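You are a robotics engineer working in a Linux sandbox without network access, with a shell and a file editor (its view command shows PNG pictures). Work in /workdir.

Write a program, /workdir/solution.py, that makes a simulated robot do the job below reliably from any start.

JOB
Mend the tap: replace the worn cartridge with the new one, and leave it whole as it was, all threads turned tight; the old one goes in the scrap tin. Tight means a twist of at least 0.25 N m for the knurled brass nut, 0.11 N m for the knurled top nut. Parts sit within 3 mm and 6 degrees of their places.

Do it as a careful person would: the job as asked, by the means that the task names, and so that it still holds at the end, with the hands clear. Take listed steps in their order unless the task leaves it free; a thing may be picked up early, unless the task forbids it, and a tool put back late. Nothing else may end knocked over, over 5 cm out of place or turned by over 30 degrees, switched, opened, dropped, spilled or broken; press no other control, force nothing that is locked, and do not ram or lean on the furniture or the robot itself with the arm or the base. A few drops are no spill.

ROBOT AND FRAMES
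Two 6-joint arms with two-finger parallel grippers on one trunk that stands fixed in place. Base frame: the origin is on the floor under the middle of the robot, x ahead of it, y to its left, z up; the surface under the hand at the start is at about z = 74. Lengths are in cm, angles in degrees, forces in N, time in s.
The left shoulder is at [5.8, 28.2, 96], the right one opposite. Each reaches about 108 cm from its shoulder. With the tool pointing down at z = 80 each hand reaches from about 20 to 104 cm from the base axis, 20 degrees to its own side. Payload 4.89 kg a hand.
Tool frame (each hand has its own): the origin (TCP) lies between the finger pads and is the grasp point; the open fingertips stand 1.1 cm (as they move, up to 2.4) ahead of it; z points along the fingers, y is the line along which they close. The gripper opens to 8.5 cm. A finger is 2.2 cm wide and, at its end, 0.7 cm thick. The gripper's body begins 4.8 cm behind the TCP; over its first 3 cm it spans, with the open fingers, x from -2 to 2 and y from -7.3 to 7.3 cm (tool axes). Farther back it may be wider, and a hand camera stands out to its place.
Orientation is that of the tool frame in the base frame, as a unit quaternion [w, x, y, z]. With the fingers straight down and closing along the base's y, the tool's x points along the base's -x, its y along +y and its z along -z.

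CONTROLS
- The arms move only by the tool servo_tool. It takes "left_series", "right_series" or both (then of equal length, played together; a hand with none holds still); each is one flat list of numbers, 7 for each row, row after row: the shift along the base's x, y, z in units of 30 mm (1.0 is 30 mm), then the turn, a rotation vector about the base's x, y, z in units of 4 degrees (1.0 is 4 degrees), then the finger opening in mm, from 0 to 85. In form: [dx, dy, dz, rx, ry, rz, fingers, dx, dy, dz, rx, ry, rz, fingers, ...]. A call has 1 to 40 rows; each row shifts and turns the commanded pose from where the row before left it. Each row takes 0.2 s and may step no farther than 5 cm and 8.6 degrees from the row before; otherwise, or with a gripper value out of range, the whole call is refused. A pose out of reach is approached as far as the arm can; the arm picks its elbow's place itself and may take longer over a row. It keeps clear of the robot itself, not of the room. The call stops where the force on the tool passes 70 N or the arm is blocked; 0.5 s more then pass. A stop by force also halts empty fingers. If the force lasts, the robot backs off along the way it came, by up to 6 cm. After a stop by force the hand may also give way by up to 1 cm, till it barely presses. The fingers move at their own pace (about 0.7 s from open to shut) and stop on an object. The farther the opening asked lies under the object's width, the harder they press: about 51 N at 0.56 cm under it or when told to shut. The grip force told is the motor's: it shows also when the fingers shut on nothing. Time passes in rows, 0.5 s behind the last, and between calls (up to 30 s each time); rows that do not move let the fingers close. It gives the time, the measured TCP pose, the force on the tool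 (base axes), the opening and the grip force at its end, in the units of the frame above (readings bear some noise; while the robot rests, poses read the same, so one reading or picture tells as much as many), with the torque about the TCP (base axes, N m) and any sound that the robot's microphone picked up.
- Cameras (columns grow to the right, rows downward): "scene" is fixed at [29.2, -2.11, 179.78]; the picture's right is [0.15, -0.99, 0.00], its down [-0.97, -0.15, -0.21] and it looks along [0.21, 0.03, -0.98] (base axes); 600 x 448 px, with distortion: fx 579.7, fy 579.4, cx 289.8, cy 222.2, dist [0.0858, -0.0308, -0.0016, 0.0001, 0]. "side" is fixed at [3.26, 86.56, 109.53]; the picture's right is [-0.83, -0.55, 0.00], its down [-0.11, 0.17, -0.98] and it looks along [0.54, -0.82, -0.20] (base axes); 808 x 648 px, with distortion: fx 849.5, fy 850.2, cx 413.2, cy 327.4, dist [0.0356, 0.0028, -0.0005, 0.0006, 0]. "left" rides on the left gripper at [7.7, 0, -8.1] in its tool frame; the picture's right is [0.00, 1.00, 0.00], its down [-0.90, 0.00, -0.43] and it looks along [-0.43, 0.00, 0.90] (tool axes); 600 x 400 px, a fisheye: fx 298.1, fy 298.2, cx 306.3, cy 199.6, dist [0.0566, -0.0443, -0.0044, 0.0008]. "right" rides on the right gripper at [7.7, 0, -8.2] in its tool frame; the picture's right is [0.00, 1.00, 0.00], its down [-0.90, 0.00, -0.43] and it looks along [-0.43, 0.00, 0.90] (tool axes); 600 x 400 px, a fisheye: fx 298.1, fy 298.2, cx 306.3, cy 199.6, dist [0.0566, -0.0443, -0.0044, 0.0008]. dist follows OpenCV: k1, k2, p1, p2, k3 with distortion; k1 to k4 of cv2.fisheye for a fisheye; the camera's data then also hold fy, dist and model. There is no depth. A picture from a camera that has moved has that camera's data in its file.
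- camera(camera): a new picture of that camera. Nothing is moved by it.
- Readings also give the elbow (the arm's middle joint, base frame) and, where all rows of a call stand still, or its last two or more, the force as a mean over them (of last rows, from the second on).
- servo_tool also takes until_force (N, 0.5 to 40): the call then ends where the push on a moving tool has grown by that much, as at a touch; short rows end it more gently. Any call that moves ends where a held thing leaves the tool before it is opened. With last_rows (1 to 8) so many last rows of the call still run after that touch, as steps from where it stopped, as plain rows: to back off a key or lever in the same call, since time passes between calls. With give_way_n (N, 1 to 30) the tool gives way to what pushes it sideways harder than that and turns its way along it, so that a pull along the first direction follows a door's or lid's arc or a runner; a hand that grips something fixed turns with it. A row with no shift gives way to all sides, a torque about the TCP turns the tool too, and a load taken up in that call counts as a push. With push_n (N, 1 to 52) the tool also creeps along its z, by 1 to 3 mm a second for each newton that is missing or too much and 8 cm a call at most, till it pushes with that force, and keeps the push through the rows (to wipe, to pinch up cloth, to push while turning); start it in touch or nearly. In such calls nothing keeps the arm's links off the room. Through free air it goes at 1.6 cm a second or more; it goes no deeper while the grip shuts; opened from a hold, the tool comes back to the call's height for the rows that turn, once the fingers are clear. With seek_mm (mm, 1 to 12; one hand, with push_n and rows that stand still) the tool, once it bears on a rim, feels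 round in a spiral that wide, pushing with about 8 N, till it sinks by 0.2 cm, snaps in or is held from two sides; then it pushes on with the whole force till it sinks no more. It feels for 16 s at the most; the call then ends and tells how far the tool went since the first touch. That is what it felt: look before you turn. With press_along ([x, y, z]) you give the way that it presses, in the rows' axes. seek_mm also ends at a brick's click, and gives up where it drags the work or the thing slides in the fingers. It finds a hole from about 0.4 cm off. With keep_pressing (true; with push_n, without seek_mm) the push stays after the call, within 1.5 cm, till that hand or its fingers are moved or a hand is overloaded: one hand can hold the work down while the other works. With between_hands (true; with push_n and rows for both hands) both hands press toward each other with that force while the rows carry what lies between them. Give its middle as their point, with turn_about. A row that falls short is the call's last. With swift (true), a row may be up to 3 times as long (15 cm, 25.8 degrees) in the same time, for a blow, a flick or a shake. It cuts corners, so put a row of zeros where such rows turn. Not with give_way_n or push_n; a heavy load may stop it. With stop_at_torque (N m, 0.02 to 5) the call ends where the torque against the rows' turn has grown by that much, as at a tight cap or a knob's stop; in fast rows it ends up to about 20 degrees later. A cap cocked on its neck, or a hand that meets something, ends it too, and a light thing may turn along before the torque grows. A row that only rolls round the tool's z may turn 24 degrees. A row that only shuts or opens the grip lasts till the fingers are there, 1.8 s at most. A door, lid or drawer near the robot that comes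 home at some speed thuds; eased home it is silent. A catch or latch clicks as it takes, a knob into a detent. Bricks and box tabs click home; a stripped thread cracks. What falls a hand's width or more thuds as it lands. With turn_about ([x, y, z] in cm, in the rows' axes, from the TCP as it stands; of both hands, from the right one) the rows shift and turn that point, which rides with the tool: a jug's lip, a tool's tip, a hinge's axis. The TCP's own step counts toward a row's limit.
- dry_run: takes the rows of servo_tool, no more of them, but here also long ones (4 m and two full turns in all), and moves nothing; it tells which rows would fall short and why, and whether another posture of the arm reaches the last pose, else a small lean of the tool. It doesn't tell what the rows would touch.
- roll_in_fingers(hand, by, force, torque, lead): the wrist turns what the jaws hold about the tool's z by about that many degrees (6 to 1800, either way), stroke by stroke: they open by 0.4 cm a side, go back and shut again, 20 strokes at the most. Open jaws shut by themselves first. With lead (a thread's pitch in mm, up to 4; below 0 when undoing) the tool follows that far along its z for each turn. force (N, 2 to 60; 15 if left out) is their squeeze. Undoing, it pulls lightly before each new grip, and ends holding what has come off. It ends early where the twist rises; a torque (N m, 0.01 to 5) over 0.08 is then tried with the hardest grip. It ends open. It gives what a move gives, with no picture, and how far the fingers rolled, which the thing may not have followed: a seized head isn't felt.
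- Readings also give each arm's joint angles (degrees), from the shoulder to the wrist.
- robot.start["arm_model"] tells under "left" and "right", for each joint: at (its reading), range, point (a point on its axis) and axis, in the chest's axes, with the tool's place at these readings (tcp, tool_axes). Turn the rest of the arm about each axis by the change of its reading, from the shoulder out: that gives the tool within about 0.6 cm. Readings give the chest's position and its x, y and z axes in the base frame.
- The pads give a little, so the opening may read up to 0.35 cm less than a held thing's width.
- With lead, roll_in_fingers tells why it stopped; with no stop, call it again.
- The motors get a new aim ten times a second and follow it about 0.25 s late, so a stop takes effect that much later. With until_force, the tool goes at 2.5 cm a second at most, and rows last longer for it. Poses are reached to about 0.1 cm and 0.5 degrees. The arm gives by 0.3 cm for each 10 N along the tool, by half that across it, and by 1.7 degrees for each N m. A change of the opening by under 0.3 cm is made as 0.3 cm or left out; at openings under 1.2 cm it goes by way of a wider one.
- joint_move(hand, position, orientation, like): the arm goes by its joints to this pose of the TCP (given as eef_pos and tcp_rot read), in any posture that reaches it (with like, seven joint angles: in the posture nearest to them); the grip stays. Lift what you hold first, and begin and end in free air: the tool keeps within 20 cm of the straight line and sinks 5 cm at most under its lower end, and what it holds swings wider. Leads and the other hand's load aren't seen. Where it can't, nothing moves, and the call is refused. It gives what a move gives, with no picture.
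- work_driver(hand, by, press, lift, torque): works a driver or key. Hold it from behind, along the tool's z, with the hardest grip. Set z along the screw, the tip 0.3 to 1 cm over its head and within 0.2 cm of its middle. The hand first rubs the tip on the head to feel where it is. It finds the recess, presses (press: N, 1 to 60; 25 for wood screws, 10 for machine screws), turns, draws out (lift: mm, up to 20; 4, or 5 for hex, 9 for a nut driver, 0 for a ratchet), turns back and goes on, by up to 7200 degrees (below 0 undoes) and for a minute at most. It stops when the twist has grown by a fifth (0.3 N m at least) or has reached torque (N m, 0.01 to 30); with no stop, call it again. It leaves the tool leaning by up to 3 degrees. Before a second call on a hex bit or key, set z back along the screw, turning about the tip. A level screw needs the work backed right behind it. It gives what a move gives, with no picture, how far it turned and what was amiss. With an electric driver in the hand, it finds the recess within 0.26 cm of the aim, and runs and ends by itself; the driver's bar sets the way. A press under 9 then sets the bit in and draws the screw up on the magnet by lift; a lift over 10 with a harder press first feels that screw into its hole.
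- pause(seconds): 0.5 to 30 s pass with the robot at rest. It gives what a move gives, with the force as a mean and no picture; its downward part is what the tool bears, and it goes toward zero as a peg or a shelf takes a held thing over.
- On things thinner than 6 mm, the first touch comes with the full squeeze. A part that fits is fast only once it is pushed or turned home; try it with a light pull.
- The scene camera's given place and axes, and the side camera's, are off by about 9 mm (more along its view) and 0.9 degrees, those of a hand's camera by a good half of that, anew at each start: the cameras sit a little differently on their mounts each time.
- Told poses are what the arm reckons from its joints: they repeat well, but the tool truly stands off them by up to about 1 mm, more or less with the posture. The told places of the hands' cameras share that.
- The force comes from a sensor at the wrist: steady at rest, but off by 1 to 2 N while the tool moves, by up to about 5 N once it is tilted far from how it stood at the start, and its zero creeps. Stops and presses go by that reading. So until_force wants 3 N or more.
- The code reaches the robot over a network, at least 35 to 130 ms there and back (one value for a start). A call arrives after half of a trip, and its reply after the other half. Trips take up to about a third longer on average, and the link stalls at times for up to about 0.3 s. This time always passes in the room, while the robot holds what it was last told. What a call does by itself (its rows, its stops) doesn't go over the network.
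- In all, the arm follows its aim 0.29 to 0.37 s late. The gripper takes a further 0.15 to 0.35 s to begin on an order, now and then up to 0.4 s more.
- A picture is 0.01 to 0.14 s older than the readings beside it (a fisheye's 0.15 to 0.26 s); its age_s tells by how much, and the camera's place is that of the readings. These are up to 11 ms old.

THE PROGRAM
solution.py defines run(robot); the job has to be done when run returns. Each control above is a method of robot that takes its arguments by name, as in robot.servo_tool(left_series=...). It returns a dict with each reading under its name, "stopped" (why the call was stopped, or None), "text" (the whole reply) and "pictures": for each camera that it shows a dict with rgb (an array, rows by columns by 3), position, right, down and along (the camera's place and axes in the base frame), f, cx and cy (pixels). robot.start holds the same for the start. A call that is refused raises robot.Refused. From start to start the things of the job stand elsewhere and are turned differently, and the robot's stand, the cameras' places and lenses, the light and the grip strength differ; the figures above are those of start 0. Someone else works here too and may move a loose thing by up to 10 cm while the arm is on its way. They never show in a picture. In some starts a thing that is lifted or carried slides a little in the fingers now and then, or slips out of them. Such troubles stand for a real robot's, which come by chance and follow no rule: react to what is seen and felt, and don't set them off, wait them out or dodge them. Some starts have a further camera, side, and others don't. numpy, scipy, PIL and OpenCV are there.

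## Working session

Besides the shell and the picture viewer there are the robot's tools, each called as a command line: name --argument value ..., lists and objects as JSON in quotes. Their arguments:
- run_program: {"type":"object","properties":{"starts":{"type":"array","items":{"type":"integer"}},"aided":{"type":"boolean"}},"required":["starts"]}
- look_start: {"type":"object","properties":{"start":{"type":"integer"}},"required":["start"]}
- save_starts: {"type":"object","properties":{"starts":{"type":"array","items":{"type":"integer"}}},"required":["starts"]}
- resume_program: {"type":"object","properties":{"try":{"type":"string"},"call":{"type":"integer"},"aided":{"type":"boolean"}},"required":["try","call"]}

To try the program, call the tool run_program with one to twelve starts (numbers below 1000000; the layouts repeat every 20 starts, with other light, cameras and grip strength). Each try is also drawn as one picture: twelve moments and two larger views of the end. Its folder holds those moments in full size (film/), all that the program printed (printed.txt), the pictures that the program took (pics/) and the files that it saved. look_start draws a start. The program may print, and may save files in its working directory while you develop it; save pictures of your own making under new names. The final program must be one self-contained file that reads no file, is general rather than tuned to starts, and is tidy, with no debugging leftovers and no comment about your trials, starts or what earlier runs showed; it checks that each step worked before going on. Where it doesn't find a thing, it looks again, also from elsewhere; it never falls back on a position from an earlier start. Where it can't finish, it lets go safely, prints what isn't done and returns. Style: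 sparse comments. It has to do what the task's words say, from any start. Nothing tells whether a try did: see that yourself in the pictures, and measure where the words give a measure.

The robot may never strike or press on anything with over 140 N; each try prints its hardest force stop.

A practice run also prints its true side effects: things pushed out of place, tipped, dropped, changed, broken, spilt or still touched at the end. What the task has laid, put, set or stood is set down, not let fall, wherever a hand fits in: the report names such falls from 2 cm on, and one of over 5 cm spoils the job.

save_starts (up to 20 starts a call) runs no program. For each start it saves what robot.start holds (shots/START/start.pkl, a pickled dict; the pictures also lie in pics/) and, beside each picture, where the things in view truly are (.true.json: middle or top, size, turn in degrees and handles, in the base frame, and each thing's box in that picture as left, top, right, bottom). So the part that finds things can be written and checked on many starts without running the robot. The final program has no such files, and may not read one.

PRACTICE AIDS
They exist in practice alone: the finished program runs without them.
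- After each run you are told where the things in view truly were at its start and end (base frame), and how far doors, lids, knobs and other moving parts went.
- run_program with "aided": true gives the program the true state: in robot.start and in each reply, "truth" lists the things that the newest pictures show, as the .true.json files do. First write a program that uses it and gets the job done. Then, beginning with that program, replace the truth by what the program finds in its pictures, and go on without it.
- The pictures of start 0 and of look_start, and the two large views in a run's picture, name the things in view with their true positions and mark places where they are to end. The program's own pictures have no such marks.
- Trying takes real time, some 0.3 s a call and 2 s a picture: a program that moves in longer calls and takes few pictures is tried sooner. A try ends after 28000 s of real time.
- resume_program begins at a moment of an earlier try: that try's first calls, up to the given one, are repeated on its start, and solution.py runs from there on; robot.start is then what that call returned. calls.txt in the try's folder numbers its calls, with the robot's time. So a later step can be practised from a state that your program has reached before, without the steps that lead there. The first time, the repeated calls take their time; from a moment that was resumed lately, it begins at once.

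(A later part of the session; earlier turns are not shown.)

```bash
cd /workdir; cat src/b_see.py src/b2_fit.py
```

```text
def hsv(rgb):
    rgb = np.asarray(rgb, np.float32)
    return np.moveaxis(cv2.cvtColor(rgb.reshape(1, -1, 3), cv2.COLOR_RGB2HSV).reshape(rgb.shape), -1, 0)


def tint(rgb, hue, width):
    """Saturation of the pixels whose hue lies near the given one."""
    h, s, v = hsv(rgb)
    return np.clip(2.5 * (1 - np.abs(wrap(h - hue)) / width), 0, 1) * s * v / (v + 15)


def redness(rgb):
    return tint(rgb, 352, 26)


def blueness(rgb):
    return tint(rgb, 220, 32)


def chroma(rgb):
    return np.ptp(np.asarray(rgb, np.float32), axis=-1)


def ring_mean(image, step, inner, outer):
    distance = norm(grid((0, 0), outer, step))
    kernel = ((distance >= inner) & (distance <= outer)).astype(np.float32)
    return cv2.filter2D(image.astype(np.float32), -1, kernel / kernel.sum(), borderType=cv2.BORDER_CONSTANT)


def peak(score, points):
    best = np.unravel_index(np.argmax(score), score.shape)
    return points[best], float(score[best])


def fit_circle(shot, image, centre, z, radius):
    """Centre of a level disc that stands out in `image`, and the share of its edge that is seen."""
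    spokes = heading(np.arange(0, 360, 6.0))
    centre, share = np.array(centre[:2], float), 0.0
    for search in (0.35, 0.18):
        radii = radius + np.linspace(-search, search, 41)
        profile = shot.sample(at_height(centre + spokes[:, None] * radii[:, None], z), image)
        best = ndimage.gaussian_filter1d(profile, 0.9 / search, axis=1, order=1, mode="nearest").argmin(1)
        edge = centre + spokes * radii[best, None]
        fit = least_squares(lambda v: np.append(norm(edge - v[:2]) - v[2], v[2] - radius), [*centre, radius],
                            loss="cauchy", f_scale=0.03)
        centre = fit.x[:2]
        share = np.mean((np.abs(fit.fun[:-1]) < 0.07) & (best % 40 > 0))
    return centre, share


def badge_score(view, step):
    red, blue = redness(view), blueness(view)
    both = np.sqrt(np.maximum(ring_mean(red, step, 0, 0.85) * ring_mean(blue, step, 0, 0.85), 0))
    return both - 0.5 * ring_mean(red + blue, step, 1.1, 1.7)


def find_badge(shot, near, half, z):
    """The red and blue disc on the top nut: its place on the plane z, and a score."""
    step = 0.1 if half < 8 else 0.2
    points = grid(near, half + 2, step)
    return peak(badge_score(shot.sample(at_height(points, z)), step), points)


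def measure_badge(shot, near, half, z):
    rough, score = find_badge(shot, near, half, z)
    if score < 0.04:
        return None
    centre, share = fit_circle(shot, chroma(shot.rgb), rough, z, BADGE)
    return centre if share > 0.6 else None


def calibrate(shots, near, z):
    """Solve for the hand camera's mount and the badge's place from several pictures of it."""
    seen = [(shot, measure_badge(shot, near, 2.5, z)) for shot in shots]
    seen = [(shot, shot.project([*centre, z])) for shot, centre in seen if centre is not None]
    if len(seen) < 6:
        return None

    def misfit(v):
        for shot in shots:
            shot.correct(v[:6])
        errors = [shot.project([*v[6:], z]) - pixel for shot, pixel in seen]
        return np.concatenate([np.ravel(errors), v[:3] / 1.0, v[3:6] / 0.025])

    fit = least_squares(misfit, [0] * 6 + list(near[:2]), loss="soft_l1", f_scale=0.6, x_scale=[1] * 3 + [0.02] * 3 + [1] * 2)
    errors = norm(misfit(fit.x)[:-6].reshape(-1, 2))
    return (fit.x[:6], fit.x[6:]) if np.sum(errors < 1.5) >= 6 else None


def brassiness(rgb):
    r, g, b = np.moveaxis(np.asarray(rgb, np.float32), -1, 0)
    return np.clip((2 * g - r - b) / (r + g + b + 30) * 5, 0, 1) * (r > 0.95 * g)


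def woodness(shot):
    """Per pixel: 1 on bare wood, -1 on anything else, 0 where too dark to tell."""
    rgb = cv2.GaussianBlur(shot.rgb.astype(np.float32), (0, 0), 0.8)
    warmth = (rgb[..., 0] - rgb[..., 2]) / (rgb[..., 0] + 10)
    level = np.median(warmth[warmth > 0.28]) if np.any(warmth > 0.28) else 0.5
    wood = np.clip((warmth / level - 0.58) / 0.12, -1, 1)
    wood = np.minimum(wood, 1 - 2 * np.clip(np.maximum(4 * redness(rgb), 4 * brassiness(rgb) - 2), 0, 1))
    wood[(rgb[..., 0] > 246) & (warmth > 0.12) & (rgb[..., 1] > 215)] = 1
    return wood * (rgb.max(-1) > 45)


def bare_map(shots, points, z):
    """Woodness on the plane z; a place is bare if any picture shows wood there."""
    maps = np.array([shot.sample(at_height(points, z), woodness(shot)) for shot in shots])
    return np.where(maps.max(0) > 0, maps.max(0), maps.min(0))


def local(points, angle):
    return np.stack([points @ heading(angle), points @ heading(angle + 90)], -1)


def box_distance(points, half):
    beyond = np.abs(points) - half
    return norm(np.maximum(beyond, 0)) + np.minimum(beyond.max(-1), 0)


def match_outline(image, points, distance, size, band, angles, allowed=True):
    """Place and turn of a shape (given by its signed distance) that is low inside and high outside."""
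    offsets = grid((0, 0), size + band, points[1, 0, 0] - points[0, 0, 0])

    def attempt(angle):
        d = distance(local(offsets, angle))
        weight = np.tanh(d / (0.15 * band)) * np.clip(1 - np.abs(d) / band, 0, 1)
        kernel = np.where(weight > 0, weight / weight[weight > 0].sum(), -weight / weight[weight < 0].sum())
        score = cv2.filter2D(image.astype(np.float32), -1, kernel.astype(np.float32), borderType=cv2.BORDER_CONSTANT)
        centre, value = peak(np.where(allowed, score / 2, -1), points)
        return value, angle, centre

    best, spacing = max(map(attempt, angles), key=lambda m: m[0]), angles[1] - angles[0]
    for _ in range(4):
        spacing /= 2
        best = max([best, attempt(best[1] - spacing), attempt(best[1] + spacing)], key=lambda m: m[0])
    return best[2], best[1], best[0]


def find_leaflet(shots, tap):
    points = grid(tap[:2] + [0, 15], 45, 0.25)
    allowed = (np.abs(points[..., 0] - tap[0]) < 17) & (points[..., 1] > tap[1] + 22)
    return match_outline(bare_map(shots, points, tap[2]), points, lambda p: box_distance(p, (7.25, 21)), 22.5, 2.0,
                         np.arange(-32, 33, 4.0), allowed)


def tin_distance(points):
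    return box_distance(points, 4.55) - 1.2


def find_tin(shots, tap):
    points = grid(tap, 44, 0.25)
    teal = np.mean([tint(shot.sample(at_height(points, tap[2] + 2.8)), 180, 35) for shot in shots], 0)
    wood = np.array([shot.sample(at_height(points, tap[2] + 2.8), woodness(shot)) for shot in shots])
    image = np.where(teal > 0.2, 0.5, wood.mean(0))
    allowed = (np.abs(points - tap[:2]).max(-1) < 34) & (ring_mean(wood.min(0), 0.25, 0, 4.5) < -0.4)
    return match_outline(image, points, tin_distance, 8.2, 1.5, np.arange(-45, 45, 10.0), allowed)


def find_cartridge(shots, tap):
    """Rough place of the blue body of the new cartridge, by the pictures that agree on it."""
    points = grid(tap, 43, 0.2)
    views = np.array([ring_mean(blueness(shot.sample(at_height(points, tap[2] + 2.0))), 0.2, 0, 1.8) for shot in shots])
    views.sort(0)
    return peak(views[-2] * views[-3:].mean(0), points)[0]


def coolness(rgb):
    r, _, b = np.moveaxis(np.asarray(rgb, np.float32), -1, 0)
    return (b - r) / (b + r + 40)


def find_lug(shot, near, z):
    """Centre and lug direction of the new cartridge, seen from straight above its shoulder."""
    blue = coolness(shot.rgb)
    centre, share = fit_circle(shot, blue, near, z, 1.75)
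    angles = np.arange(0, 360, 1.0)
    rim = shot.sample(at_height(centre + heading(angles)[:, None] * np.linspace(1.82, 1.98, 5)[:, None], z), blue).mean(1)
    bump = ndimage.uniform_filter1d(rim, 15, mode="wrap")
    bump -= (np.roll(bump, 20) + np.roll(bump, -20)) / 2
    top = int(bump.argmax())
    offsets = np.arange(-18, 19)
    weight = np.maximum(rim[(top + offsets) % 360] - (rim[(top + offsets) % 360].max() - bump[top] / 2) + bump[top] / 4, 0)
    others = bump[np.abs(wrap(angles - top)) > 25].max()
    if share < 0.6 or bump[top] < max(0.06, 2 * others):
        return None
    return centre, wrap(top + offsets @ weight / weight.sum())


def find_wall(shots, tap):
    points = grid(tap[:2] + [30, 10], 45, 0.5)
    allowed = (points[..., 0] > tap[0] + 27) & (points[..., 1] < tap[1] + 22)
    return match_outline(bare_map(shots, points, tap[2]), points, lambda p: box_distance(p, (12, 22)), 25.5, 2.0,
                         np.arange(-4, 5, 4.0), allowed)


class Place(namedtuple("Place", "at axes")):
    """Where a thing is: the middle of its underside, and its axes (lever, side, top) as columns."""

    def apply(self, points):
        return self.at + np.asarray(points) @ self.axes.T

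    def carry(self, inner):
        return Place(self.apply(inner.at), self.axes @ inner.axes)

    def inverse(self):
        return Place(-self.at @ self.axes, self.axes.T)

    def nudged(self, shift, turn=(0, 0, 0), about=(0, 0, 0)):
        """Shifted, and turned by a rotation vector about one of its own points."""
        axes = Rotation.from_rotvec(np.radians(turn)).as_matrix() @ self.axes
        return Place(self.apply(about) + shift - axes @ about, axes)

    @property
    def turn(self):
        return bearing(self.axes[:, 0])

    @property
    def lean(self):
        return np.degrees(np.arccos(np.clip(self.axes[2, 2], -1, 1)))


def standing(xy, z, turn=0.0, lean=0.0):
    return Place(at_height(xy, z), attitude(turn, lean) * [-1, 1, -1])


def hand_frame(pose):
    return Place(pose[:3], attitude(*pose[3:]))


def girth(part, z):
    """Outer radius of a part at some height above its underside."""
    radii, heights = np.transpose(part.profile)
    return np.interp(z, heights, radii)


def lever_half(x):
    return 1.15 - 0.03 * x


@cache
def edges(part):
    """Pieces of edge: middle, run, the normals of the two faces that meet there, and whether it shows as a line."""
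    profile = np.array(part.profile, float)
    slopes = np.diff(profile, axis=0)
    normals = slopes[:, ::-1] * [1, -1] / norm(slopes)[:, None]
    pieces = []

    def round_about(section, angles):
        return at_height(section[0] * heading(angles), section[1])

    for corner, before, after in zip(profile[1:-1], normals, normals[1:]):
        count = int(corner[0] * 14) + 4
        angles = np.arange(count) * 360 / count
        line = not 0.8 < before @ after < 0.999
        pieces.append([round_about(corner, angles), round_about((corner[0] * 2 * np.pi / count, 0), angles + 90),
                       round_about(before, angles), round_about(after, angles), np.full(count, line)])
    angles = np.arange(0, 360, 10.0)
    for start, slope, normal in zip(profile, slopes, normals):
        count = int(np.ceil(norm(slope) / 0.45)) * (normal[0] > 0.1)
        for share in (np.arange(count) + 0.5) / max(count, 1):
            pieces.append([round_about(start + share * slope, angles), round_about(slope / count, angles),
                           round_about(normal, angles - 5), round_about(normal, angles + 5), np.zeros(36, bool)])
    if part is HANDLE:
        lines = [((x, s * lever_half(x)), (0.45, -0.014 * s)) for x in np.arange(2.1, 8.2, 0.45) for s in (-1, 1)]
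        middles, runs = np.swapaxes(lines + [((LEVER_TIP, y), (0, 0.45)) for y in (-0.45, 0, 0.45)], 0, 1)
        for z, up in zip(LEVER, (-1, 1)):
            face = np.tile([0, 0, up], (len(middles), 1))
            pieces.append([at_height(middles, z), at_height(runs, 0.0), face, face, np.ones(len(middles), bool)])
    return [np.concatenate(column) for column in zip(*pieces)]


def edge_map(shot, blur):
    """Per pixel: the direction of the edge there (as a doubled angle), of length near 1 on its crest."""
    image = np.log(shot.rgb.astype(np.float32) + 25)
    gx, gy = (ndimage.gaussian_filter(image, (blur, blur, 0), order) for order in ((0, 1, 0), (1, 0, 0)))
    field = np.stack([(gx * gx - gy * gy).mean(-1), (2 * gx * gy).mean(-1)], -1)
    strength = np.sqrt(norm(field)) + 1e-6
    crest = ndimage.maximum_filter(strength, int(2 * blur) * 2 + 1) + 0.02 / blur
    return field / (strength * crest)[..., None]


class Outline:
    """The edges of a part that the given pictures can show while it stays near a place."""

    def __init__(self, part, place, shots, blur):
        middles, runs, first, second, lines = edges(part)
        self.views = []
        for shot in shots:
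            sight = place.inverse().apply(shot.place) - middles
            front = np.stack([np.sum(sight * first, 1) > 0, np.sum(sight * second, 1) > 0])
            shown = np.where(lines, front.any(0), front[0] != front[1])
            way = middles + sight / norm(sight)[:, None] * np.array([0.3, 0.7, 1.2, 2, 3, 4.5])[:, None, None]
            shown &= np.all(norm(way[..., :2]) > girth(part, way[..., 2]) - 0.08, 0)
            pixels = shot.project(place.apply(middles[shown]))
            run = shot.project(place.apply(middles[shown] + 0.01 * runs[shown])) - pixels
            across = heading(2 * bearing(run.T) + 180) * norm(run)[:, None]
            self.views.append((shot, shot.edge_map(blur), middles[shown], across))
        self.length = sum(norm(view[3]).sum() for view in self.views) + 1e-9

    def score(self, place, shifts=((0, 0, 0),)):
        total = 0
        for shot, image, middles, across in self.views:
            found = shot.sample(place.apply(middles) + np.array(shifts)[:, None], image)
            total = total + np.maximum(np.sum(found * across, -1), 0).sum(-1)
        return total / self.length


FREE = np.diag([1, 1, 1, 20, 20, 20.0])


def refine(part, shots, place, moves, blurs=(2.0, 1.0)):
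    """Fit a part's edges to the pictures; each row of `moves` is a free [shift, turn]. Returns place and score."""
    moves, about = np.array(moves, float), middle(part)
    for blur in blurs:
        outline = Outline(part, place, shots, blur)

        def moved(amounts):
            return place.nudged(*np.split(amounts @ moves, 2), about)

        simplex = np.vstack([np.zeros(len(moves)), np.eye(len(moves)) * 0.06 * blur])
        fit = minimize(lambda amounts: -outline.score(moved(amounts))[0], simplex[0], method="Nelder-Mead",
                       options=dict(initial_simplex=simplex, xatol=0.005, fatol=1e-4))
        place = moved(fit.x)
    return place, -fit.fun


@cache
def shape(part):
    """Points all over the surface of a part."""
    profile = np.array(part.profile, float)
    sections = np.concatenate([np.linspace(a, b, int(norm(b - a) / 0.5) + 2)[1:] for a, b in zip(profile, profile[1:])])
    rings = [at_height(r * heading(np.linspace(0, 360, 4 * int(r * 3.5) + 4, endpoint=False)), z) for r, z in sections]
    lever = [(x, s * lever_half(x), z) for x in np.arange(2, 8.6, 0.5) for s in (-1, 0, 1) for z in LEVER]
    return np.concatenate(rings + [lever] * (part is HANDLE))


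def middle(part):
    return np.array([2.5 if part is HANDLE else 0, 0, min(part.height / 2, 3.3)])


def resting(part, spot, turn=0.0, lean=0.0):
    """The place of a part that lies with its middle over a spot."""
    axes = standing(spot, 0, turn, lean).axes
    return Place(at_height(spot[:2] - (axes @ middle(part))[:2], spot[2] - (shape(part) @ axes[2]).min()), axes)


def scan(part, shots, place, shifts, blur=2.0):
    """The best of the given shifts of a place, and its score."""
    shifts = np.reshape(shifts, (-1, 3))
    scores = Outline(part, place, shots, blur).score(place, shifts)
    return place.nudged(shifts[scores.argmax()]), scores.max()


def follow(part, shots, place, half=1.0, blurs=(2.0, 1.0)):
    """Exact place of a part that lies about where it is thought to, and a score."""
    turns = part is HANDLE or 20 < place.lean < 160
    rough = [scan(part, shots, place.nudged(0, (0, 0, turn)), at_height(grid((0, 0), half, 0.2), 0.0), blurs[0])
             for turn in (range(-24, 25, 4) if turns else [0])]
    place, _ = max(rough, key=lambda r: r[1])
    return refine(part, shots, place, FREE[[0, 1, 5][:2 + turns]], blurs)


def locate(part, shots, spot, half, step, blurs=(2.0, 1.0)):
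    """Place of a part that has come to rest near a spot in any way, and a score."""
    if part is HANDLE:
        ways = {lean: range(0, 360, 8) for lean in (0, 180)}
    else:
        ways = {0: [0], 90: range(0, 180 if part is RING else 360, 8 if part in CARTRIDGES else 15)}
        ways |= {} if part in (RING, *CARTRIDGES) else {180: [0]}
    shifts, fits = at_height(grid((0, 0), half, step), 0.0), []
    for lean, turns in ways.items():
        rough = [scan(part, shots, resting(part, spot, turn, lean), shifts, blurs[0]) for turn in turns]
        fits += [refine(part, shots, place, FREE, blurs) for place, _ in sorted(rough, key=lambda r: -r[1])[:2]]
    return max(fits, key=lambda fit: fit[1] - 0.008 * min(abs(wrap(fit[0].lean, 90)), 4))


def locate_perched(part, shots, tap):
    """Place of a part that lies about level somewhere on top of the tap, and a score."""
    shifts = at_height(grid((0, 0), 2.4 if part is TOP_NUT else 1.0, 0.2), 0.0)
    turns = range(0, 360, 8) if part is HANDLE else [180]
    if part in CARTRIDGES:
        part = part._replace(profile=((0, 4.2), (1.75, 4.2), *part.profile[2:]))
    rough = [scan(part, shots, standing(tap, tap[2] + z, turn), shifts)
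             for z in np.arange(part.seat, min(part.seat + 4.5, 14), 0.3) for turn in turns]
    return refine(part, shots, max(rough, key=lambda r: r[1])[0], FREE)


def changes(before, after, points):
    """How much the look of each place differs between two rounds of pictures from the same poses."""
    total = count = 0
    for pair in zip(before, after):
        seen = np.all([shot.sample(points, np.ones(shot.rgb.shape[:2])) > 0.99 for shot in pair], 0)
        old, new = (np.log(shot.sample(points, cv2.GaussianBlur(shot.rgb, (0, 0), 1.0)) + 25) for shot in pair)
        new -= np.median((new - old)[seen], 0)
        beyond = new - np.clip(new, ndimage.minimum_filter(old, (3, 3, 1)), ndimage.maximum_filter(old, (3, 3, 1)))
        total = total + seen * np.clip((np.ptp(beyond, axis=-1) + 0.4 * np.abs(beyond).mean(-1) - 0.04) / 0.2, 0, 1)
        count = count + seen
    return total / np.maximum(count, 1.5)
```

```bash
cd /workdir; cat src/c_arm.py src/d_bench.py
```

```text
class Arm:
    """One arm: its commanded pose, its moves and its shape."""

    def __init__(self, robot, side):
        self.robot, self.side, self.reply = robot, side, robot.start
        self.inward = 1.0 if side == "right" else -1.0
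        self.base = np.array(robot.start["chest position"]) + robot.start["arm_model"][side]["point"][0]
        self.mount, self.loaded = np.zeros(6), False
        self.pose = np.zeros(5)
        self.pose = self.measured()
        self.opening = min(self.gap, 8.5)

    def read(self, name):
        return np.array(self.reply[f"{self.side}_{name}"], float)

    @property
    def gap(self):
        return float(self.read("finger_gap"))

    @property
    def force(self):
        return self.read("mean force" if f"{self.side}_mean force" in self.reply else "ft_force")

    @property
    def axes(self):
        w, x, y, z = self.read("tcp_rot")
        return Rotation.from_quat([x, y, z, w]).as_matrix()

    def measured(self):
        axes = self.axes
        yaw = self.pose[3] + wrap(bearing(axes[:, 1]) - 90 - self.pose[3])
        return np.array([*self.read("eef_pos"), yaw, np.degrees(np.arctan2(-axes[2, 0], -axes[2, 2]))])

    def row(self, shift=(0, 0, 0), turn=(0, 0, 0)):
        return [*(np.array(shift) / 3), *(np.array(turn) / 4), 10 * self.opening]

    def rows_to(self, goal, step=3.0, turn_step=8.0):
        start, change = self.pose, np.array(goal, float) - self.pose
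        if norm(change[:3]) > 1e-6 or abs(change[4]) > 1e-6:
            turn_step = min(turn_step, 8.0)
        count = int(np.ceil(max(norm(change[:3]) / step, norm(change[3:]) / turn_step) - 1e-6))
        turns = [attitude(*(start + change * i / max(count, 1))[3:]) for i in range(count + 1)]
        self.pose = start + change
        return [self.row(change[:3] / count, Rotation.from_matrix(b @ a.T).as_rotvec(degrees=True))
                for a, b in zip(turns, turns[1:])]

    def send(self, rows, **options):
        """Play rows; returns why they were stopped, if they were."""
        for i in range(0, len(rows), 40):
            series = [float(value) for row in rows[i:i + 40] for value in row]
            self.reply = self.robot.servo_tool(**{f"{self.side}_series": series}, **options)
            stopped = self.reply["stopped"]
            if stopped:
                now = self.measured()
                self.pose = np.where(np.abs(now - self.pose) > [0.2, 0.2, 0, 1, 1], now, self.pose)
                return stopped
        return None

    def move(self, *goals, step=3.0, turn_step=22.0, rest=0, **options):
        rows = []
        for goal in goals:
            leg = self.rows_to(goal, step, turn_step)
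            rows += [self.row()] * bool(rows and leg) + leg
        stopped = self.send(rows + [self.row()] * rest, **options)
        if stopped and "left the tool" in stopped:
            if self.loaded:
                raise Setback("it slipped out of the fingers")
            return self.move(goals[-1], step=step, turn_step=turn_step, rest=rest, **options)
        return stopped

    def at(self, z=None, yaw=None):
        pose = self.pose.copy()
        pose[2:4] = pose[2] if z is None else z, pose[3] if yaw is None else yaw
        return pose

    def trim(self):
        """Take out what the hand stands off its commanded pose."""
        for _ in range(2):
            shift = self.pose[:3] - self.read("eef_pos")
            turn = Rotation.from_matrix(attitude(*self.pose[3:]) @ self.axes.T).as_rotvec(degrees=True)
            if norm(shift) < 0.07 and norm(turn) < 0.6:
                return
            if norm(shift) > 1.5 or norm(turn) > 6:
                raise Setback("the hand did not get where it was sent")
            self.send([self.row(0.7 * shift, 0.7 * turn), self.row()])

    def push(self, force):
        self.send([self.row()] * 12, push_n=force)
        self.pose[2] = self.read("eef_pos")[2]

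    def fingers(self, opening):
        self.opening = float(np.clip(opening, 0, 8.5))
        self.send([self.row()])

    def look(self):
        return Shot(self.robot.camera(camera=self.side)["pictures"][self.side], self.mount)

    def joints(self, pose):
        """Centres of shoulder, elbow and wrist joints, or None where the pose is out of easy reach."""
        along = attitude(*pose[3:])[:, 2]
        wrist = pose[:3] - 24.2 * along
        span = norm((wrist - self.base)[:2])
        if span < 30:
            return None
        pan = bearing(wrist - self.base) - self.inward * np.degrees(np.arcsin(13.4 / span))
        out, side = at_height(heading(pan), 0.0), at_height(heading(pan + 90), 0.0)
        bend = np.cross(along, side)
        middle = wrist - 10 * bend / norm(bend)
        first = middle - 12.7 * self.inward * side
        shoulder = self.base + 0.7 * self.inward * side
        reach = norm(first - shoulder)
        if not 30 < reach < 80.6 or abs(pose[3] - pan) > 168:
            return None
        line = (first - shoulder) / reach
        run = (42.5 ** 2 - 39.2 ** 2 + reach ** 2) / (2 * reach)
        return shoulder, shoulder + run * line + np.sqrt(42.5 ** 2 - run ** 2) * np.cross(line, side), first, middle, wrist

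    def spheres(self, pose, opening, load=()):
        """Spheres [x, y, z, radius] that cover hand, load and forearm; None where out of reach."""
        joints = self.joints(pose)
        if joints is None:
            return None
        _, elbow, first, middle, wrist = joints
        half, tip = opening / 2, fingertips(opening)
        finger = [(x, half + 0.35, tip - z, 0.5) for x in (-0.7, 0.7) for z in (0.45, 1.3, 2.2, 3.1)]
        finger += [(0, half + 0.9, tip - 4.6, 1.4), (0, half + 1.6, tip - 6.3, 1.6), (0, 4.2 + 0.3 * half, -6.2, 1.8)]
        finger += [(x, y, z, 0.9) for x in (-1.2, 1.2) for y, z in ((half + 0.7, tip - 6), (half / 2 + 1, -6))]
        hand = finger + [(x, -y, z, r) for x, y, z, r in finger]
        hand += [(x, y, -z, 2.4) for x in (-2.7, 2.2) for y in (-2, 2) for z in (10.2, 13)]
        hand += [(0, 0, -z, 4.2) for z in (9.3, 15, 18, 21)] + [(8.0, 0, -9.0, 2.2), (5.5, 0, -11, 1.5), *load]
        hand = np.array(hand)
        hand[:, :3] = pose[:3] + hand[:, :3] @ attitude(*pose[3:]).T
        links = np.concatenate([np.linspace(wrist, middle + 0.3 * (middle - wrist), 4), np.linspace(middle, first, 3),
                                np.linspace(first, elbow, 9)])
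        return np.concatenate([hand, at_radius(links, 5.2)])


def at_radius(points, radius):
    return np.column_stack([points, np.full(len(points), radius)])


def fingertips(opening):
    """How far the fingertips stand ahead of the grasp point."""
    return float(np.interp(opening, [0, 2.4, 4.1, 5.4, 7.0, 8.5], [2.4, 2.33, 2.2, 2.0, 1.65, 1.1]))


def prism(distance, size, low, high, lid=True):
    """Points on the side and top of an upright prism, given by the signed distance to its outline."""
    points = grid((0, 0), size, 0.35).reshape(-1, 2)
    depth = distance(points)
    rim = points[(depth <= 0.05) & (depth > -0.3)]
    layers = [at_height(rim, z) for z in np.linspace(low, high, int((high - low) / 0.6) + 2)]
    return np.concatenate(layers + [at_height(points[depth <= -0.3][::2], high)] * lid)


def cylinder(radius, low, high):
    return prism(lambda p: norm(p) - radius, radius + 0.4, low, high)


def block(centre, half, low, high):
    return prism(lambda p: box_distance(p, half), max(half) + 0.4, low, high) + [*centre, 0]


def shifted(pose, shift):
    return pose + [*shift, 0, 0]


def raised(pose, by):
    return shifted(pose, (0, 0, by))


def backed(pose, by):
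    return shifted(pose, -by * attitude(*pose[3:])[:, 2])


def grip_pose(part, place, yaw, tilt=0.0):
    """The hand's pose for taking an upright part from above."""
    pads = place.apply([0, 0, part.hold - 1.6 + 0.012 * abs(tilt)])
    return np.array([*(pads - 1.6 * attitude(yaw, tilt)[:, 2]), yaw, tilt])


def finger_drop(tilt):
    """How far a finger reaches below the middle of its tip."""
    return 1.1 * abs(np.sin(np.radians(tilt)))


def pinch_pose(part, place, yaw, tilt, final_tilt):
    """The hand's pose that covers most of a part's wall, with the fingers off the table at both tilts."""
    axes = attitude(yaw, tilt)
    wall = place.apply(at_height(np.zeros((12, 2)), np.linspace(0.05, {DOME: 2.0}.get(part, min(part.height, 3.3)), 12)))
    centre = wall.mean(0)
    wall, body = (wall - centre) @ axes, (place.apply(shape(part)) - centre) @ axes
    tips = np.insert(grid((0, 0), 2.0, 0.1).reshape(-1, 2), 1, 0, axis=1)

    def sunk(angle):
        up = attitude(0, angle)[2]
        return np.maximum((body @ up).min() + 0.18 - tips @ up + finger_drop(angle), 0)

    cover = np.mean((np.abs(wall[:, 0] - tips[:, :1]) < 0.95) & (wall[:, 2] < tips[:, 2:] - 0.15), 1)
    best = tips[np.argmax(cover - 20 * sunk(tilt) - 1.5 * sunk(final_tilt) - 0.1 * norm(tips - [0, 0, 1]))]
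    return np.array([*(centre + axes @ (best - [0, 0, fingertips(thickness(part))])), yaw, tilt])


def ways_out(pose):
    """Ways to take a hand out from a pose: up, backward, or low along the table."""
    level = [[(0, 0, 0.6), (*out, 0.6), (*out, 3)] for out in 6 * heading(pose[3] + np.array([0, 180]))]
    return [[(0, 0, HOVER)], [-HOVER * attitude(*pose[3:])[:, 2]], *level]


def thickness(part):
    return max(part.width, 2 * girth(part, 0.5))


class Grasp:
    """A part in the fingers: the hand's pose when it took it, the width held and the way out."""

    def __init__(self, part, place, pose, width=None):
        self.part, self.pose, self.width = part, pose, width or part.width
        self.inside = hand_frame(pose).inverse().carry(place)
        self.opening = self.width + 1.8
        self.load = at_radius(self.inside.apply(shape(part)[::3]), 0.1)
        self.way = [(0, 0, HOVER)]

    def place_at(self, pose):
        return hand_frame(pose).carry(self.inside)

    def pose_over(self, spot, yaw, tilt):
        """The hand's pose in which the part, or else a finger, comes down on a spot."""
        place = self.place_at(np.array([0, 0, 0, yaw, tilt]))
        finger = -fingertips(self.width) * np.cos(np.radians(tilt)) - finger_drop(tilt)
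        lowest = min(place.apply(shape(self.part))[:, 2].min(), finger)
        return np.array([*(spot[:2] - place.apply(middle(self.part))[:2]), spot[2] - lowest, yaw, tilt])


class Bench:
    """What stands where: point clouds to keep clear of, and the bare wood."""

    def __init__(self, tap):
        self.tap = np.array(tap, float)
        self.clouds, self.places, self.former, self.trees = {}, {}, {}, {}
        self.points = grid(self.tap + [0, 4, 0], 42, 0.5)
        self.bare = np.zeros(self.points.shape[:2], bool)
        foot = standing(tap, tap[2])
        self.put("tap", foot, np.vstack([cylinder(2.7, 0, 7.85), cylinder(2.1, 7.85, 8.8), block((-7.1, 0), (4.6, 1.3), 3, 7.2)]))
        self.put("plate", foot, np.vstack([block((0, 0), (4.5, 4.5), 0.7, 0.9), block((0, 0), (1.1, 6.8), 0.4, 0.5)]))
        for part in (*STACK, WORN):
            self.put(part, self.seat(part))

    @property
    def table(self):
        return self.tap[2]

    def seat(self, part):
        return standing(self.tap, self.table + part.seat, 180)

    def on_tap(self, thing):
        place = self.places.get(thing)
        return place is not None and norm((place.at - self.tap)[:2]) < 3 and (thing == "tap" or place.at[2] > self.table + 4)

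    def in_tin(self, points):
        return "tin" in self.places and np.all(tin_distance(self.places["tin"].inverse().apply(points)[..., :2]) < 0.3)

    def put(self, thing, place, points=None):
        self.places[thing] = place
        self.clouds[thing] = place.apply(shape(thing) if points is None else points)
        self.trees.clear()

    def remove(self, thing):
        self.former[thing] = [] if self.on_tap(thing) or thing not in self.places else [self.places[thing]]
        self.places.pop(thing, None)
        self.clouds.pop(thing, None)
        self.trees.clear()

    def put_leaflet(self, centre, angle):
        rise, across = np.meshgrid(np.linspace(0, 1, 44), np.linspace(-21, 21, 50))
        panels = [np.stack([foot + (0.45 - foot) * rise, across, 28.7 * rise], -1).reshape(-1, 3) for foot in (-7.5, 7.25)]
        self.put("leaflet", standing(centre, self.table, angle), np.concatenate(panels))

    def put_wall(self, centre, angle):
        run, rise = np.meshgrid(np.arange(0, 60, 1.0), np.arange(0, 55, 1.0))
        faces = [np.stack([0 * run - 12, run - 22, rise], -1), np.stack([run / 2 - 12, 0 * run - 22, rise], -1)]
        self.put("wall", standing(centre, self.table, angle), np.concatenate(faces).reshape(-1, 3))

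    def put_tin(self, centre, angle):
        self.put("tin", standing(centre, self.table, angle), prism(tin_distance, 6, 0.4, 2.8, lid=False))

    def clearance(self, spheres, ignore=()):
        if spheres is None:
            return -9.0
        if ignore not in self.trees:
            clouds = [cloud for thing, cloud in self.clouds.items() if thing not in ignore]
            self.trees[ignore] = cKDTree(np.concatenate(clouds + [np.zeros((1, 3))]))
        distance = self.trees[ignore].query(spheres[:, :3], distance_upper_bound=9)[0]
        over_table = (spheres[:, 2] - spheres[:, 3] + 1.0 - self.table)[spheres[:, 3] > 1]
        return float(min(np.min(distance - spheres[:, 3]), np.min(over_table, initial=3.0)))

    def cells(self, points):
        cells = np.round((np.asarray(points)[..., :2] - self.points[0, 0]) / 0.5).astype(int)
        return tuple(np.clip(cells, 0, len(self.points) - 1).T)

    def covered(self, things):
        covered = np.zeros_like(self.bare)
        for thing in things:
            footprint = np.zeros_like(covered)
            footprint[self.cells(self.clouds[thing])] = True
            covered |= ndimage.binary_fill_holes(footprint | ndimage.binary_closing(footprint, np.ones((3, 3))))
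        return covered

    def room(self):
        """For each place, the distance to the nearest thing or edge."""
        return 0.5 * ndimage.distance_transform_edt(self.bare & ~self.covered(self.clouds))

    def openness(self, part, shoulder):
        """For each place, how much room a hand would have there to take a part."""
        on_table = self.points[..., 0] > self.edge()
        tall = 0.5 * ndimage.distance_transform_edt(~self.covered({"tap", "leaflet", "wall"} & set(self.clouds)))
        low = 0.5 * ndimage.distance_transform_edt(on_table & ~self.covered(set(self.clouds) - {part}))
        return 1.5 * np.minimum(tall, 12) + np.minimum(low, 6) - np.maximum(norm(self.points - shoulder[:2]) - 84, 0)

    def edge(self):
        return self.points[np.argmax(self.bare.mean(1) > 0.25), 0, 0]

    def free_spots(self, radius):
        """Free places for a part, those near the tap and away from the table's edge first."""
        room, edge = self.room(), self.edge()
        cost = norm(self.points - self.tap[:2]) + 2.0 * np.maximum(edge + 10 - self.points[..., 0], 0)
        cost += 2.5 * np.maximum(radius + 4.5 - room, 0)
        good = ((room > radius + 1.6) & (self.points[..., 0] > edge + radius + 2.5))[::3, ::3]
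        return at_height(self.points[::3, ::3][good][np.argsort(cost[::3, ::3][good])], self.table)

    def tin_spots(self):
        return self.places["tin"].apply(at_height(sorted(grid((0, 0), 2.7, 0.9).reshape(-1, 2), key=norm), TIN_FLOOR))
```

```bash
cd /workdir; sed -n 1,420p src/e_job.py
```

```text
class Worker:
    """The arm at the bench: getting about, looking, and moving loose parts."""

    def __init__(self, robot):
        self.robot = robot
        self.arms = [Arm(robot, side) for side in ("right", "left")]
        self.arm, self.bench, self.grasp = self.arms[0], None, None
        self.view_poses, self.old_views = [], []

    # ---- getting about ----

    def margin(self, pose, opening=None, load=None, ignore=()):
        if opening is None:
            opening = self.grasp.width if self.grasp else self.arm.opening
        if load is None:
            load = self.grasp.load if self.grasp else ()
        return self.bench.clearance(self.arm.spheres(pose, opening, load), ignore)

    def sweep(self, path, enough, **options):
        """Least clearance along a path; the search ends once it is under `enough`."""
        poses = [path[0]]
        for a, b in zip(path, path[1:]):
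            poses += list(np.linspace(a, b, int(max(norm(b[:3] - a[:3]) / 1.2, norm(b[3:] - a[3:]) / 8)) + 2)[1:])
        least = 3.0
        for pose in poses[::4] + poses:
            least = min(least, self.margin(pose, **options))
            if least < enough:
                break
        return least

    def route(self, goal):
        start = self.arm.pose
        aside = np.array([*heading(bearing(goal - start) + 90), 0, 0, 0])
        paths = [[start, goal]]
        exits = [[[]] + [[backed(pose, 10)]] * bool(abs(pose[4]) > 10) for pose in (start, goal)]
        for rise, out, into in product((0, 2, 4, 7, 10, 14, 19, 25), *exits):
            first, last = ([pose, *extra] for pose, extra in ((start, out), (goal, into)))
            up, over = (raised(p, max(first[-1][2], last[-1][2]) + rise - p[2]) for p in (first[-1], last[-1]))
            vias = [(up + over) / 2 + bow * aside for bow in (0, 6, -6, 12, -12, 20, -20)]
            vias += [via * [1, 1, 1, 1, 0] for via in vias if via[4]] + self.view_poses[:3]
            paths += [[*first, *a, via, *b, *last[::-1]] for via in vias for a in ([], [up]) for b in ([], [over])]
        paths.sort(key=lambda path: norm(np.diff(path, axis=0)[:, :3] * [1, 1, 1.5]).sum())
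        ends = min(self.margin(start), self.margin(goal))
        for margin in np.unique(np.minimum((1.6, 0.6, 0.25), ends - 0.15))[::-1]:
            for path in paths:
                if self.sweep(path, margin) >= margin:
                    return path[1:]
        raise Setback("there is no free way for the hand")

    def go(self, goal, trim=False):
        if self.margin(goal) < 0.1:
            raise Setback("the hand has no room where it should go")
        if self.arm.move(*self.route(goal), step=2.5 if self.grasp else 3.0, rest=2):
            raise Setback("the hand met something on its way")
        if trim:
            self.arm.trim()
        self.check_grip()

    def within_reach(self, pose):
        """The pose, drawn toward the shoulder and tilted outward until the arm reaches it."""
        pose = np.array(pose, float)
        for _ in range(40):
            if self.arm.joints(pose) is not None:
                break
            pose += [*(-0.7 * heading(bearing(pose[:2] - self.arm.base[:2]))), 0, 0, 1.5]
        return pose

    def back_off(self):
        """Get the empty hand out of a tight spot, the way that leaves it most room."""
        arm = self.arm
        if self.margin(arm.pose) < 2.0 or arm.pose[2] < self.bench.table + HOVER:
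            way = max((raised, backed), key=lambda way: sum(self.margin(way(arm.pose, by)) for by in (2, 4, HOVER)))
            arm.move(way(arm.pose, HOVER), step=1.0)

    # ---- looking ----

    def find_tap(self):
        table = 74.0
        for arm in self.arms:
            arm.move(arm.at(z=table + 42))
        for x, y, tilt in ((46, 16, 20), (50, 24, 35), (42, 14, 0), (55, 14, 25)):
            for arm in self.arms:
                arm.move([x, -y * arm.inward, table + 42, 0, tilt], rest=2)
            shots = [arm.look() for arm in self.arms] + [Shot(self.robot.camera(camera="scene")["pictures"]["scene"])]
            found = [find_badge(shot, (72, 0), 40, table + TAP_HEIGHT) for shot in shots]
            found = [centre for centre, score in found if score > 0.025]
            for a, b in combinations(found, 2):
                if norm(a - b) < 4.5:
                    return at_height((a + b) / 2, table)
        raise Failed("the tap is not to be seen")

    def overview(self, poses):
        self.arm.opening = 6.0
        shots = []
        for pose in poses:
            if self.bench:
                self.go(pose)
            else:
                self.arm.move(pose, rest=2)
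            shots.append(self.arm.look())
        return shots

    def map_bench(self, shots):
        bench = self.bench
        wood = bare_map(shots, bench.points, bench.table) > 0
        bench.bare = ndimage.binary_opening(ndimage.binary_closing(wood, np.ones((2, 2))))
        for finder, put, least in ((find_leaflet, bench.put_leaflet, 0.25), (find_wall, bench.put_wall, 0.15),
                                   (find_tin, bench.put_tin, 0.55)):
            centre, angle, score = finder(shots, bench.tap)
            note(finder.__name__, centre, angle, score)  # DEV
            if score > least:
                put(centre, angle)
            elif finder is find_tin:
                bench.remove("tin")

    def set_up(self, tap, shots):
        self.bench = Bench(tap)
        self.map_bench(shots)
        place, score = follow(NEW, shots, standing(find_cartridge(shots, tap), tap[2]), 1.6, (1.2, 0.8))
        note("cartridge", place.at, score)  # DEV
        if score > GLIMPSED:
            self.bench.put(NEW, place)

    def survey(self):
        tap = self.find_tap()
        spans = [norm(tap[:2] - arm.base[:2]) for arm in self.arms]
        if spans[0] > 87.3 and spans[1] < spans[0]:
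            self.arms.reverse()
        self.arm, idle = self.arms
        idle.move([32, -48 * idle.inward, tap[2] + 42, 0, 0])
        self.view_poses = [self.within_reach([*(tap + offset), yaw, 5]) for *offset, yaw in VIEWS]
        shots = self.old_views = self.overview(self.view_poses)
        badges = [measure_badge(shot, tap, 4, tap[2] + TAP_HEIGHT) for shot in shots]
        tap[:2] = np.mean([b for b in badges if b is not None] or [tap[:2]], 0)
        self.set_up(tap, shots)

        close = []
        for dx, dy, dz, yaw in ((0, -9, 27, 0), (0, 0, 22.5, 60), (0, 0, 22.5, 120), (0, 0, 18.5, 120), (-3, -4, 20.5, 90),
                                (-2, -3, 19, 15), (0, 0, 18.5, 15), (0, 0, 21, 45)):
            pose = self.within_reach([*(tap + [dx, dy, dz]), yaw, 0])
            if self.margin(pose) > 0.8:
                self.go(pose)
                close.append(self.arm.look())
        for touched in (False, True):
            solved = calibrate(shots + close, tap, tap[2] + TAP_HEIGHT)
            if solved is None:
                raise Setback("the top nut cannot be measured")
            self.arm.mount, tap[:2] = solved
            self.set_up(tap, shots)
            if not touched:
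                tap[2] += self.feel(TAP_HEIGHT, 0.0)

    def refresh(self, needed):
        """Look the bench over, and find again each loose part that is not where it was."""
        bench = self.bench
        shots = self.overview(self.view_poses[:3])
        self.map_bench(shots)
        missing = [part for part in PARTS if part not in bench.places]
        for part in PARTS:
            if part not in missing and not bench.on_tap(part):
                score = follow(part, shots, bench.places[part], 0.4, (1.0,))[1]
                note("still", part.name, score)  # DEV
                if score < GLIMPSED:
                    bench.remove(part)
        for part in PARTS:
            if part not in bench.places:
                found = self.search(part, shots, part in missing and part is needed)
                if found is not None:
                    bench.put(part, found)
                elif part is needed:
                    raise Setback(f"the {part.name} is not to be seen")
        if all(part in bench.places for part in PARTS):
            self.old_views[:len(shots)] = shots

    def can_see(self, pose, spot):
        sight = np.linspace(hand_frame(pose).apply(CAMERA), spot, 14)[:-2]
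        return self.margin(pose) > 1.6 and self.bench.clearance(at_radius(sight, 1.1), PARTS) > 0

    def close_looks(self, spot):
        """Pictures of a spot from up to four sides."""
        self.arm.opening = 6.0
        shots = []
        for side in (-90, 0, 90, 165):
            poses = [np.array([*(spot - distance * attitude(side + turn, tilt)[:, 2]), side + turn, tilt])
                     for distance in (9, 13, 18, 24) for tilt in (20, 0, -20) for turn in (0, 30, -30)]
            pose = next((pose for pose in poses if self.can_see(pose, spot)), None)
            if pose is not None:
                self.go(pose)
                shots.append(self.arm.look())
        return shots

    def inspect(self, part, place, least=SEEN):
        """Exact place of a part that lies near the given one, or None."""
        spot = at_height(place.apply(middle(part)), self.bench.table)
        shots = self.close_looks(spot + [0, 0, 1.5])
        spot[2] += TIN_FLOOR * self.bench.in_tin(spot)
        place, score = locate(part, shots, spot, 1.8, 0.2) if shots else (None, 0)
        note("inspect", part.name, spot, place and (place.at, place.axes[:, 2], place.turn), score)  # DEV
        if score < least - 0.04 * (part in CARTRIDGES):
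            return None
        return resting(part, at_height(place.apply(middle(part)), spot[2]), place.turn) if place.lean < 6 else place

    def suspects(self, part, shots):
        """Places where something new lies that could be the part, the likeliest first."""
        bench = self.bench
        points = grid(bench.points.mean((0, 1)), 42, 0.25)
        change = changes(self.old_views, shots, at_height(points, bench.table + 1.0))
        known = bench.covered(thing for thing in bench.clouds if thing not in ("tap", "plate", "tin"))
        change *= ~ndimage.binary_dilation(known)[bench.cells(points)].T
        change = ring_mean(change, 0.25, 0, thickness(part) / 2)
        found = []
        for _ in range(6):
            centre, strength = peak(change, points)
            if strength > 0.08:
                change[norm(points - centre) < 3.5] = 0
                found.append(locate(part, shots, at_height(centre, bench.table), 2.4, 0.3, (1.2,)))
                note("suspect", part.name, centre, strength, found[-1][0].at, found[-1][0].lean, found[-1][1])  # DEV
        return [place for place, score in sorted(found, key=lambda f: -f[1])[:2] if score > 0.2]

    def search(self, part, shots, dropped):
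        """Find a part on the bench or, if it was dropped, on the tap; adds further views to `shots` if needed."""
        bench = self.bench
        for views in (3, len(VIEWS)):
            shots += self.overview(self.view_poses[len(shots):views])
            candidates = self.suspects(part, shots) + bench.former.get(part, [])
            if part is NEW:
                candidates.append(standing(find_cartridge(shots, bench.tap), bench.table))
            for rough in candidates:
                place = self.inspect(part, rough)
                if place is not None:
                    return place
            if dropped and views == 3:
                close = self.close_looks(bench.tap + [0, 0, max(part.seat, 9) + 2.5])
                place, score = locate_perched(part, close, bench.tap) if close else (None, 0)
                note("perched", part.name, place and (place.at, place.lean, place.turn), score)  # DEV
                if score > SEEN:
                    return place
        return None

    # ---- gripping ----

    def check_grip(self):
        if self.grasp and abs(self.arm.gap - self.grasp.width) > 0.35:
            raise Setback(f"the {self.grasp.part.name} is not in the fingers as it should be")

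    def grip(self, grasp, squeeze=0.7):
        self.arm.fingers(grasp.width - (0.45 if grasp.part is RING else squeeze))
        self.grasp, self.arm.loaded = grasp, True
        self.check_grip()

    def release(self, by=1.8):
        width = self.grasp.width
        self.grasp, self.arm.loaded = None, False
        self.arm.fingers(width + by)

    def close_in(self, *poses):
        """Bring the open hand round a part; nothing may be in its way."""
        if self.arm.move(*poses, step=0.5, until_force=7) and norm(self.arm.pose[:3] - poses[-1][:3]) > 0.25:
            raise Setback("the fingers met something on the way to a part")

    def lower(self, z, force=4.0, above=1.5, below=0.5, step=0.3):
        """Lower the hand till it bears; returns how far above z that was."""
        arm = self.arm
        if arm.pose[2] > z + above + 0.1:
            arm.move(arm.at(z=z + above), step=0.5, until_force=max(force, 6))
        if arm.move(arm.at(z=z - below), step=step, until_force=force) and arm.pose[2] > z + 0.3:
            arm.move(arm.at(z=z - below), step=step / 2, until_force=force)
        return arm.read("eef_pos")[2] - z

    def feel(self, height, opening):
        """Touch the top of the tap with the fingertips; returns how far it stands above the given height."""
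        arm, z = self.arm, self.bench.table + height + fingertips(opening)
        if norm(arm.pose[:2] - self.bench.tap[:2]) > 0.5 or abs(arm.opening - opening) > 0.1:
            arm.opening = opening
            self.go(self.over_tap(self.tap_yaw(opening, arm.pose[3])), trim=True)
        return self.lower(z, above=1.0, below=1.2, step=0.15)

    # ---- room at the tap ----

    def over_tap(self, yaw):
        return np.array([*self.bench.tap[:2], self.bench.table + TAP_HOVER, yaw, 0])

    def tap_room(self, opening, yaw):
        stack = tuple(thing for thing in self.bench.places if self.bench.on_tap(thing))
        return self.sweep([raised(self.over_tap(yaw), -8), self.over_tap(yaw)], 0, opening=opening, load=(), ignore=stack)

    def tap_yaw(self, opening, wish, choices=YAWS):
        rooms = [self.tap_room(opening, yaw) for yaw in choices]
        best = np.argmax(np.minimum(rooms, 1.5) - np.abs(np.array(choices) - wish) / 90)
        if rooms[best] < 0.2:
            raise Setback("the hand has no room at the tap")
        return choices[best]

    def stroke_range(self, opening):
        """Lowest and highest yaw of a turning stroke that stays clear of everything."""
        rooms = np.minimum([self.tap_room(opening, yaw) for yaw in YAWS], 1.2)
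        options = [(rooms[i:i + n + 1].min(), YAWS[i], YAWS[i + n]) for n in (8, 6, 4) for i in range(len(YAWS) - n)]
        room, low, high = max(options, key=lambda o: o[0] + (o[2] - o[1]) / 100 - abs(o[1] + o[2] - 120) / 2000)
        if room < 0.2:
            raise Setback("the hand has no room to turn at the tap")
        return low, high

    # ---- loose parts ----

    def access(self, grasp, ways):
        """Give a grasp the first of the ways out that is free; returns the room on it."""
        ignore = (grasp.part,)
        least = min(0.3, self.margin(grasp.pose, grasp.width, grasp.load, ignore) - 0.15)
        for grasp.opening in (grasp.width + 1.8, grasp.width + 0.9):
            for grasp.way in ways if self.margin(grasp.pose, grasp.opening, (), ignore) > 0.3 else ():
                path = [grasp.pose] + [shifted(grasp.pose, shift) for shift in grasp.way]
                room = self.sweep(path, 0.3, opening=grasp.opening, load=(), ignore=ignore)
                if room > 0.3 and self.sweep(path, least, opening=grasp.width, load=grasp.load, ignore=ignore) >= least:
                    return room
        return 0.0

    def plain_grasp(self, part, place, yaws=YAWS):
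        """The best way of taking a standing part from straight above, or None."""
        if part is HANDLE:
            yaws = wrap(place.turn + 180) + HANDLE_GRIPS
        grasps = [Grasp(part, place, grip_pose(part, place, yaw)) for yaw in yaws]
        rooms = [self.access(grasp, [grasp.way]) for grasp in grasps]
        merits = [min(room, 1.5) - abs(yaw - 30) / 120 if room else -9 for room, yaw in zip(rooms, yaws)]
        return grasps[np.argmax(merits)] if place.lean < 6 and any(rooms) else None

    def odd_grasps(self, part, place, goal):
        """Ways to take a part however it lies, each with the tilt that brings its lean to `goal`."""
        top, found = place.axes[:, 2], []
        yaws = YAWS if top[2] ** 2 > 0.96 else [wrap(bearing(top) + turn) for turn in (0, 180)]
        if part is HANDLE:
            yaws = [yaw for yaw in np.r_[yaws, place.turn, wrap(place.turn + 180)] if abs(wrap(yaw - place.turn, 180)) < 31]
        for yaw, tilt in product(yaws, np.arange(-60, 61, 7.5)):
            lean = np.degrees(np.arctan2(-top[:2] @ heading(yaw), top[2]))
            final = min((wrap(tilt + end - lean) for end in (goal, -goal)), key=abs)
            if abs(final) > 61 or (abs(final - tilt) < 30 and tilt % 15):
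                continue
            if place.lean < 25:
                grasp = Grasp(part, place, grip_pose(part, place, yaw, tilt))
            else:
                grasp = Grasp(part, place, pinch_pose(part, place, yaw, tilt, final), thickness(part))
            room = self.access(grasp, ways_out(grasp.pose))
            if room:
                found.append((min(room, 1.2) - (tilt ** 2 + final ** 2) / 2000 - len(grasp.way) / 4, grasp, final))
        return [entry[1:] for entry in sorted(found, key=lambda entry: -entry[0])]

    def spare_grasps(self, part, place):
        """Ways to move a part just as it lies: by the neck, by the lever, or by its two faces."""
        lying, tilts = 45 < place.lean < 135, range(-45, 46, 15)
        if lying and part in CARTRIDGES:
            point, width, yaw, tilts = place.apply([0, 0, 5.5]), part.width, bearing(place.axes[:, 2]), [0]
        elif lying and part is not DOME:
            point, width, yaw = place.apply([0, 0, part.height / 2]) + [0, 0, 0.5], part.height, bearing(place.axes[:, 2]) + 90
        elif part is HANDLE:
            point, width, yaw = place.apply([5, 0, 0.9]), 2 * lever_half(4.5), place.turn
        else:
            return []
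        poses = [backed(np.array([*(point + [0, 0, finger_drop(tilt) - 0.6]), wrap(yaw + turn), tilt]), fingertips(width))
                 for tilt in sorted(tilts, key=abs) for turn in (0, 180)]
        grasps = [Grasp(part, place, pose, width) for pose in poses]
        return [(grasp, grasp.pose[4]) for grasp in grasps if self.access(grasp, ways_out(grasp.pose))]

    def parking(self, grasp, tilt, wish, in_tin=False):
        """A pose in which a part can be set down on bare wood or in the tin, or None."""
        bench, part = self.bench, grasp.part
        room = bench.room()
        spots = bench.tin_spots() if in_tin else bench.free_spots(max(part.width / 2, 1.9))
        yaws = sorted(YAWS[::2], key=lambda yaw: abs(yaw - wish) + abs(yaw - 30) / 2)
        over_origin = [grasp.pose_over(np.zeros(3), yaw, tilt) for yaw in yaws]
        for least, spot, pose in product((1.3, 0.5), spots, over_origin):
            pose = shifted(pose, spot)
            options = dict(opening=grasp.opening, load=grasp.load, ignore=(part,))
            if self.margin(pose, **options) < least:
                continue
            place = grasp.place_at(pose)
            points = place.apply(shape(part))
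            fits = bench.in_tin(points) if in_tin else room[bench.cells(points)].min() > 1.4
            if fits and self.sweep([pose, raised(pose, HOVER)], least, **options) >= least:
                if in_tin or self.is_handy(part, place):
                    return pose
        return None

    def is_handy(self, part, place):
        """Whether a part in this place could be taken, or tipped further toward upright."""
        if place.lean < 6:
            return self.plain_grasp(part, place) is not None
        if part is HANDLE and place.lean > 135:
            return bool(self.hub_grasps(place))
        return bool(self.odd_grasps(part, place, 90 * (place.lean > 135)))

    def hub_grasps(self, place):
        """Ways to take the upturned handle with the hand leaning away from its lever."""
        grasps = [Grasp(HANDLE, place, pinch_pose(HANDLE, place, wrap(place.turn + 180 * (tilt < 0)), tilt, tilt))
                  for tilt in (-45, 45, -35, 35)]
        return [grasp for grasp in grasps if self.access(grasp, ways_out(grasp.pose))]

    def pick(self, grasp, squeeze=0.7):
        arm, path = self.arm, [shifted(grasp.pose, shift) for shift in grasp.way]
        arm.opening = grasp.opening
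        self.go(path[-1], trim=True)
        self.close_in(*path[-2::-1], grasp.pose)
        self.bench.remove(grasp.part)
        self.grip(grasp, squeeze)
        self.snap("gripped", grasp.part)  # DEV
        arm.move(*path, step=1.2)
        self.check_grip()

    def set_down(self, pose):
        arm, grasp = self.arm, self.grasp
        self.go(raised(pose, 3.5))
        self.snap("carried", grasp.part)  # DEV
        miss = self.lower(pose[2], below=0.8)
        note("set down", grasp.part.name, pose, miss)  # DEV
        if miss > (4.2 if grasp.part is HANDLE else 2.1):
            arm.move(raised(pose, HOVER))
            self.bench.put(f"something at {pose[:2].round()}", standing(pose, self.bench.table), cylinder(3, 0, 3))
            raise Setback(f"something is in the way of the {grasp.part.name}")
        self.release()
        self.bench.put(grasp.part, grasp.place_at(pose))
```

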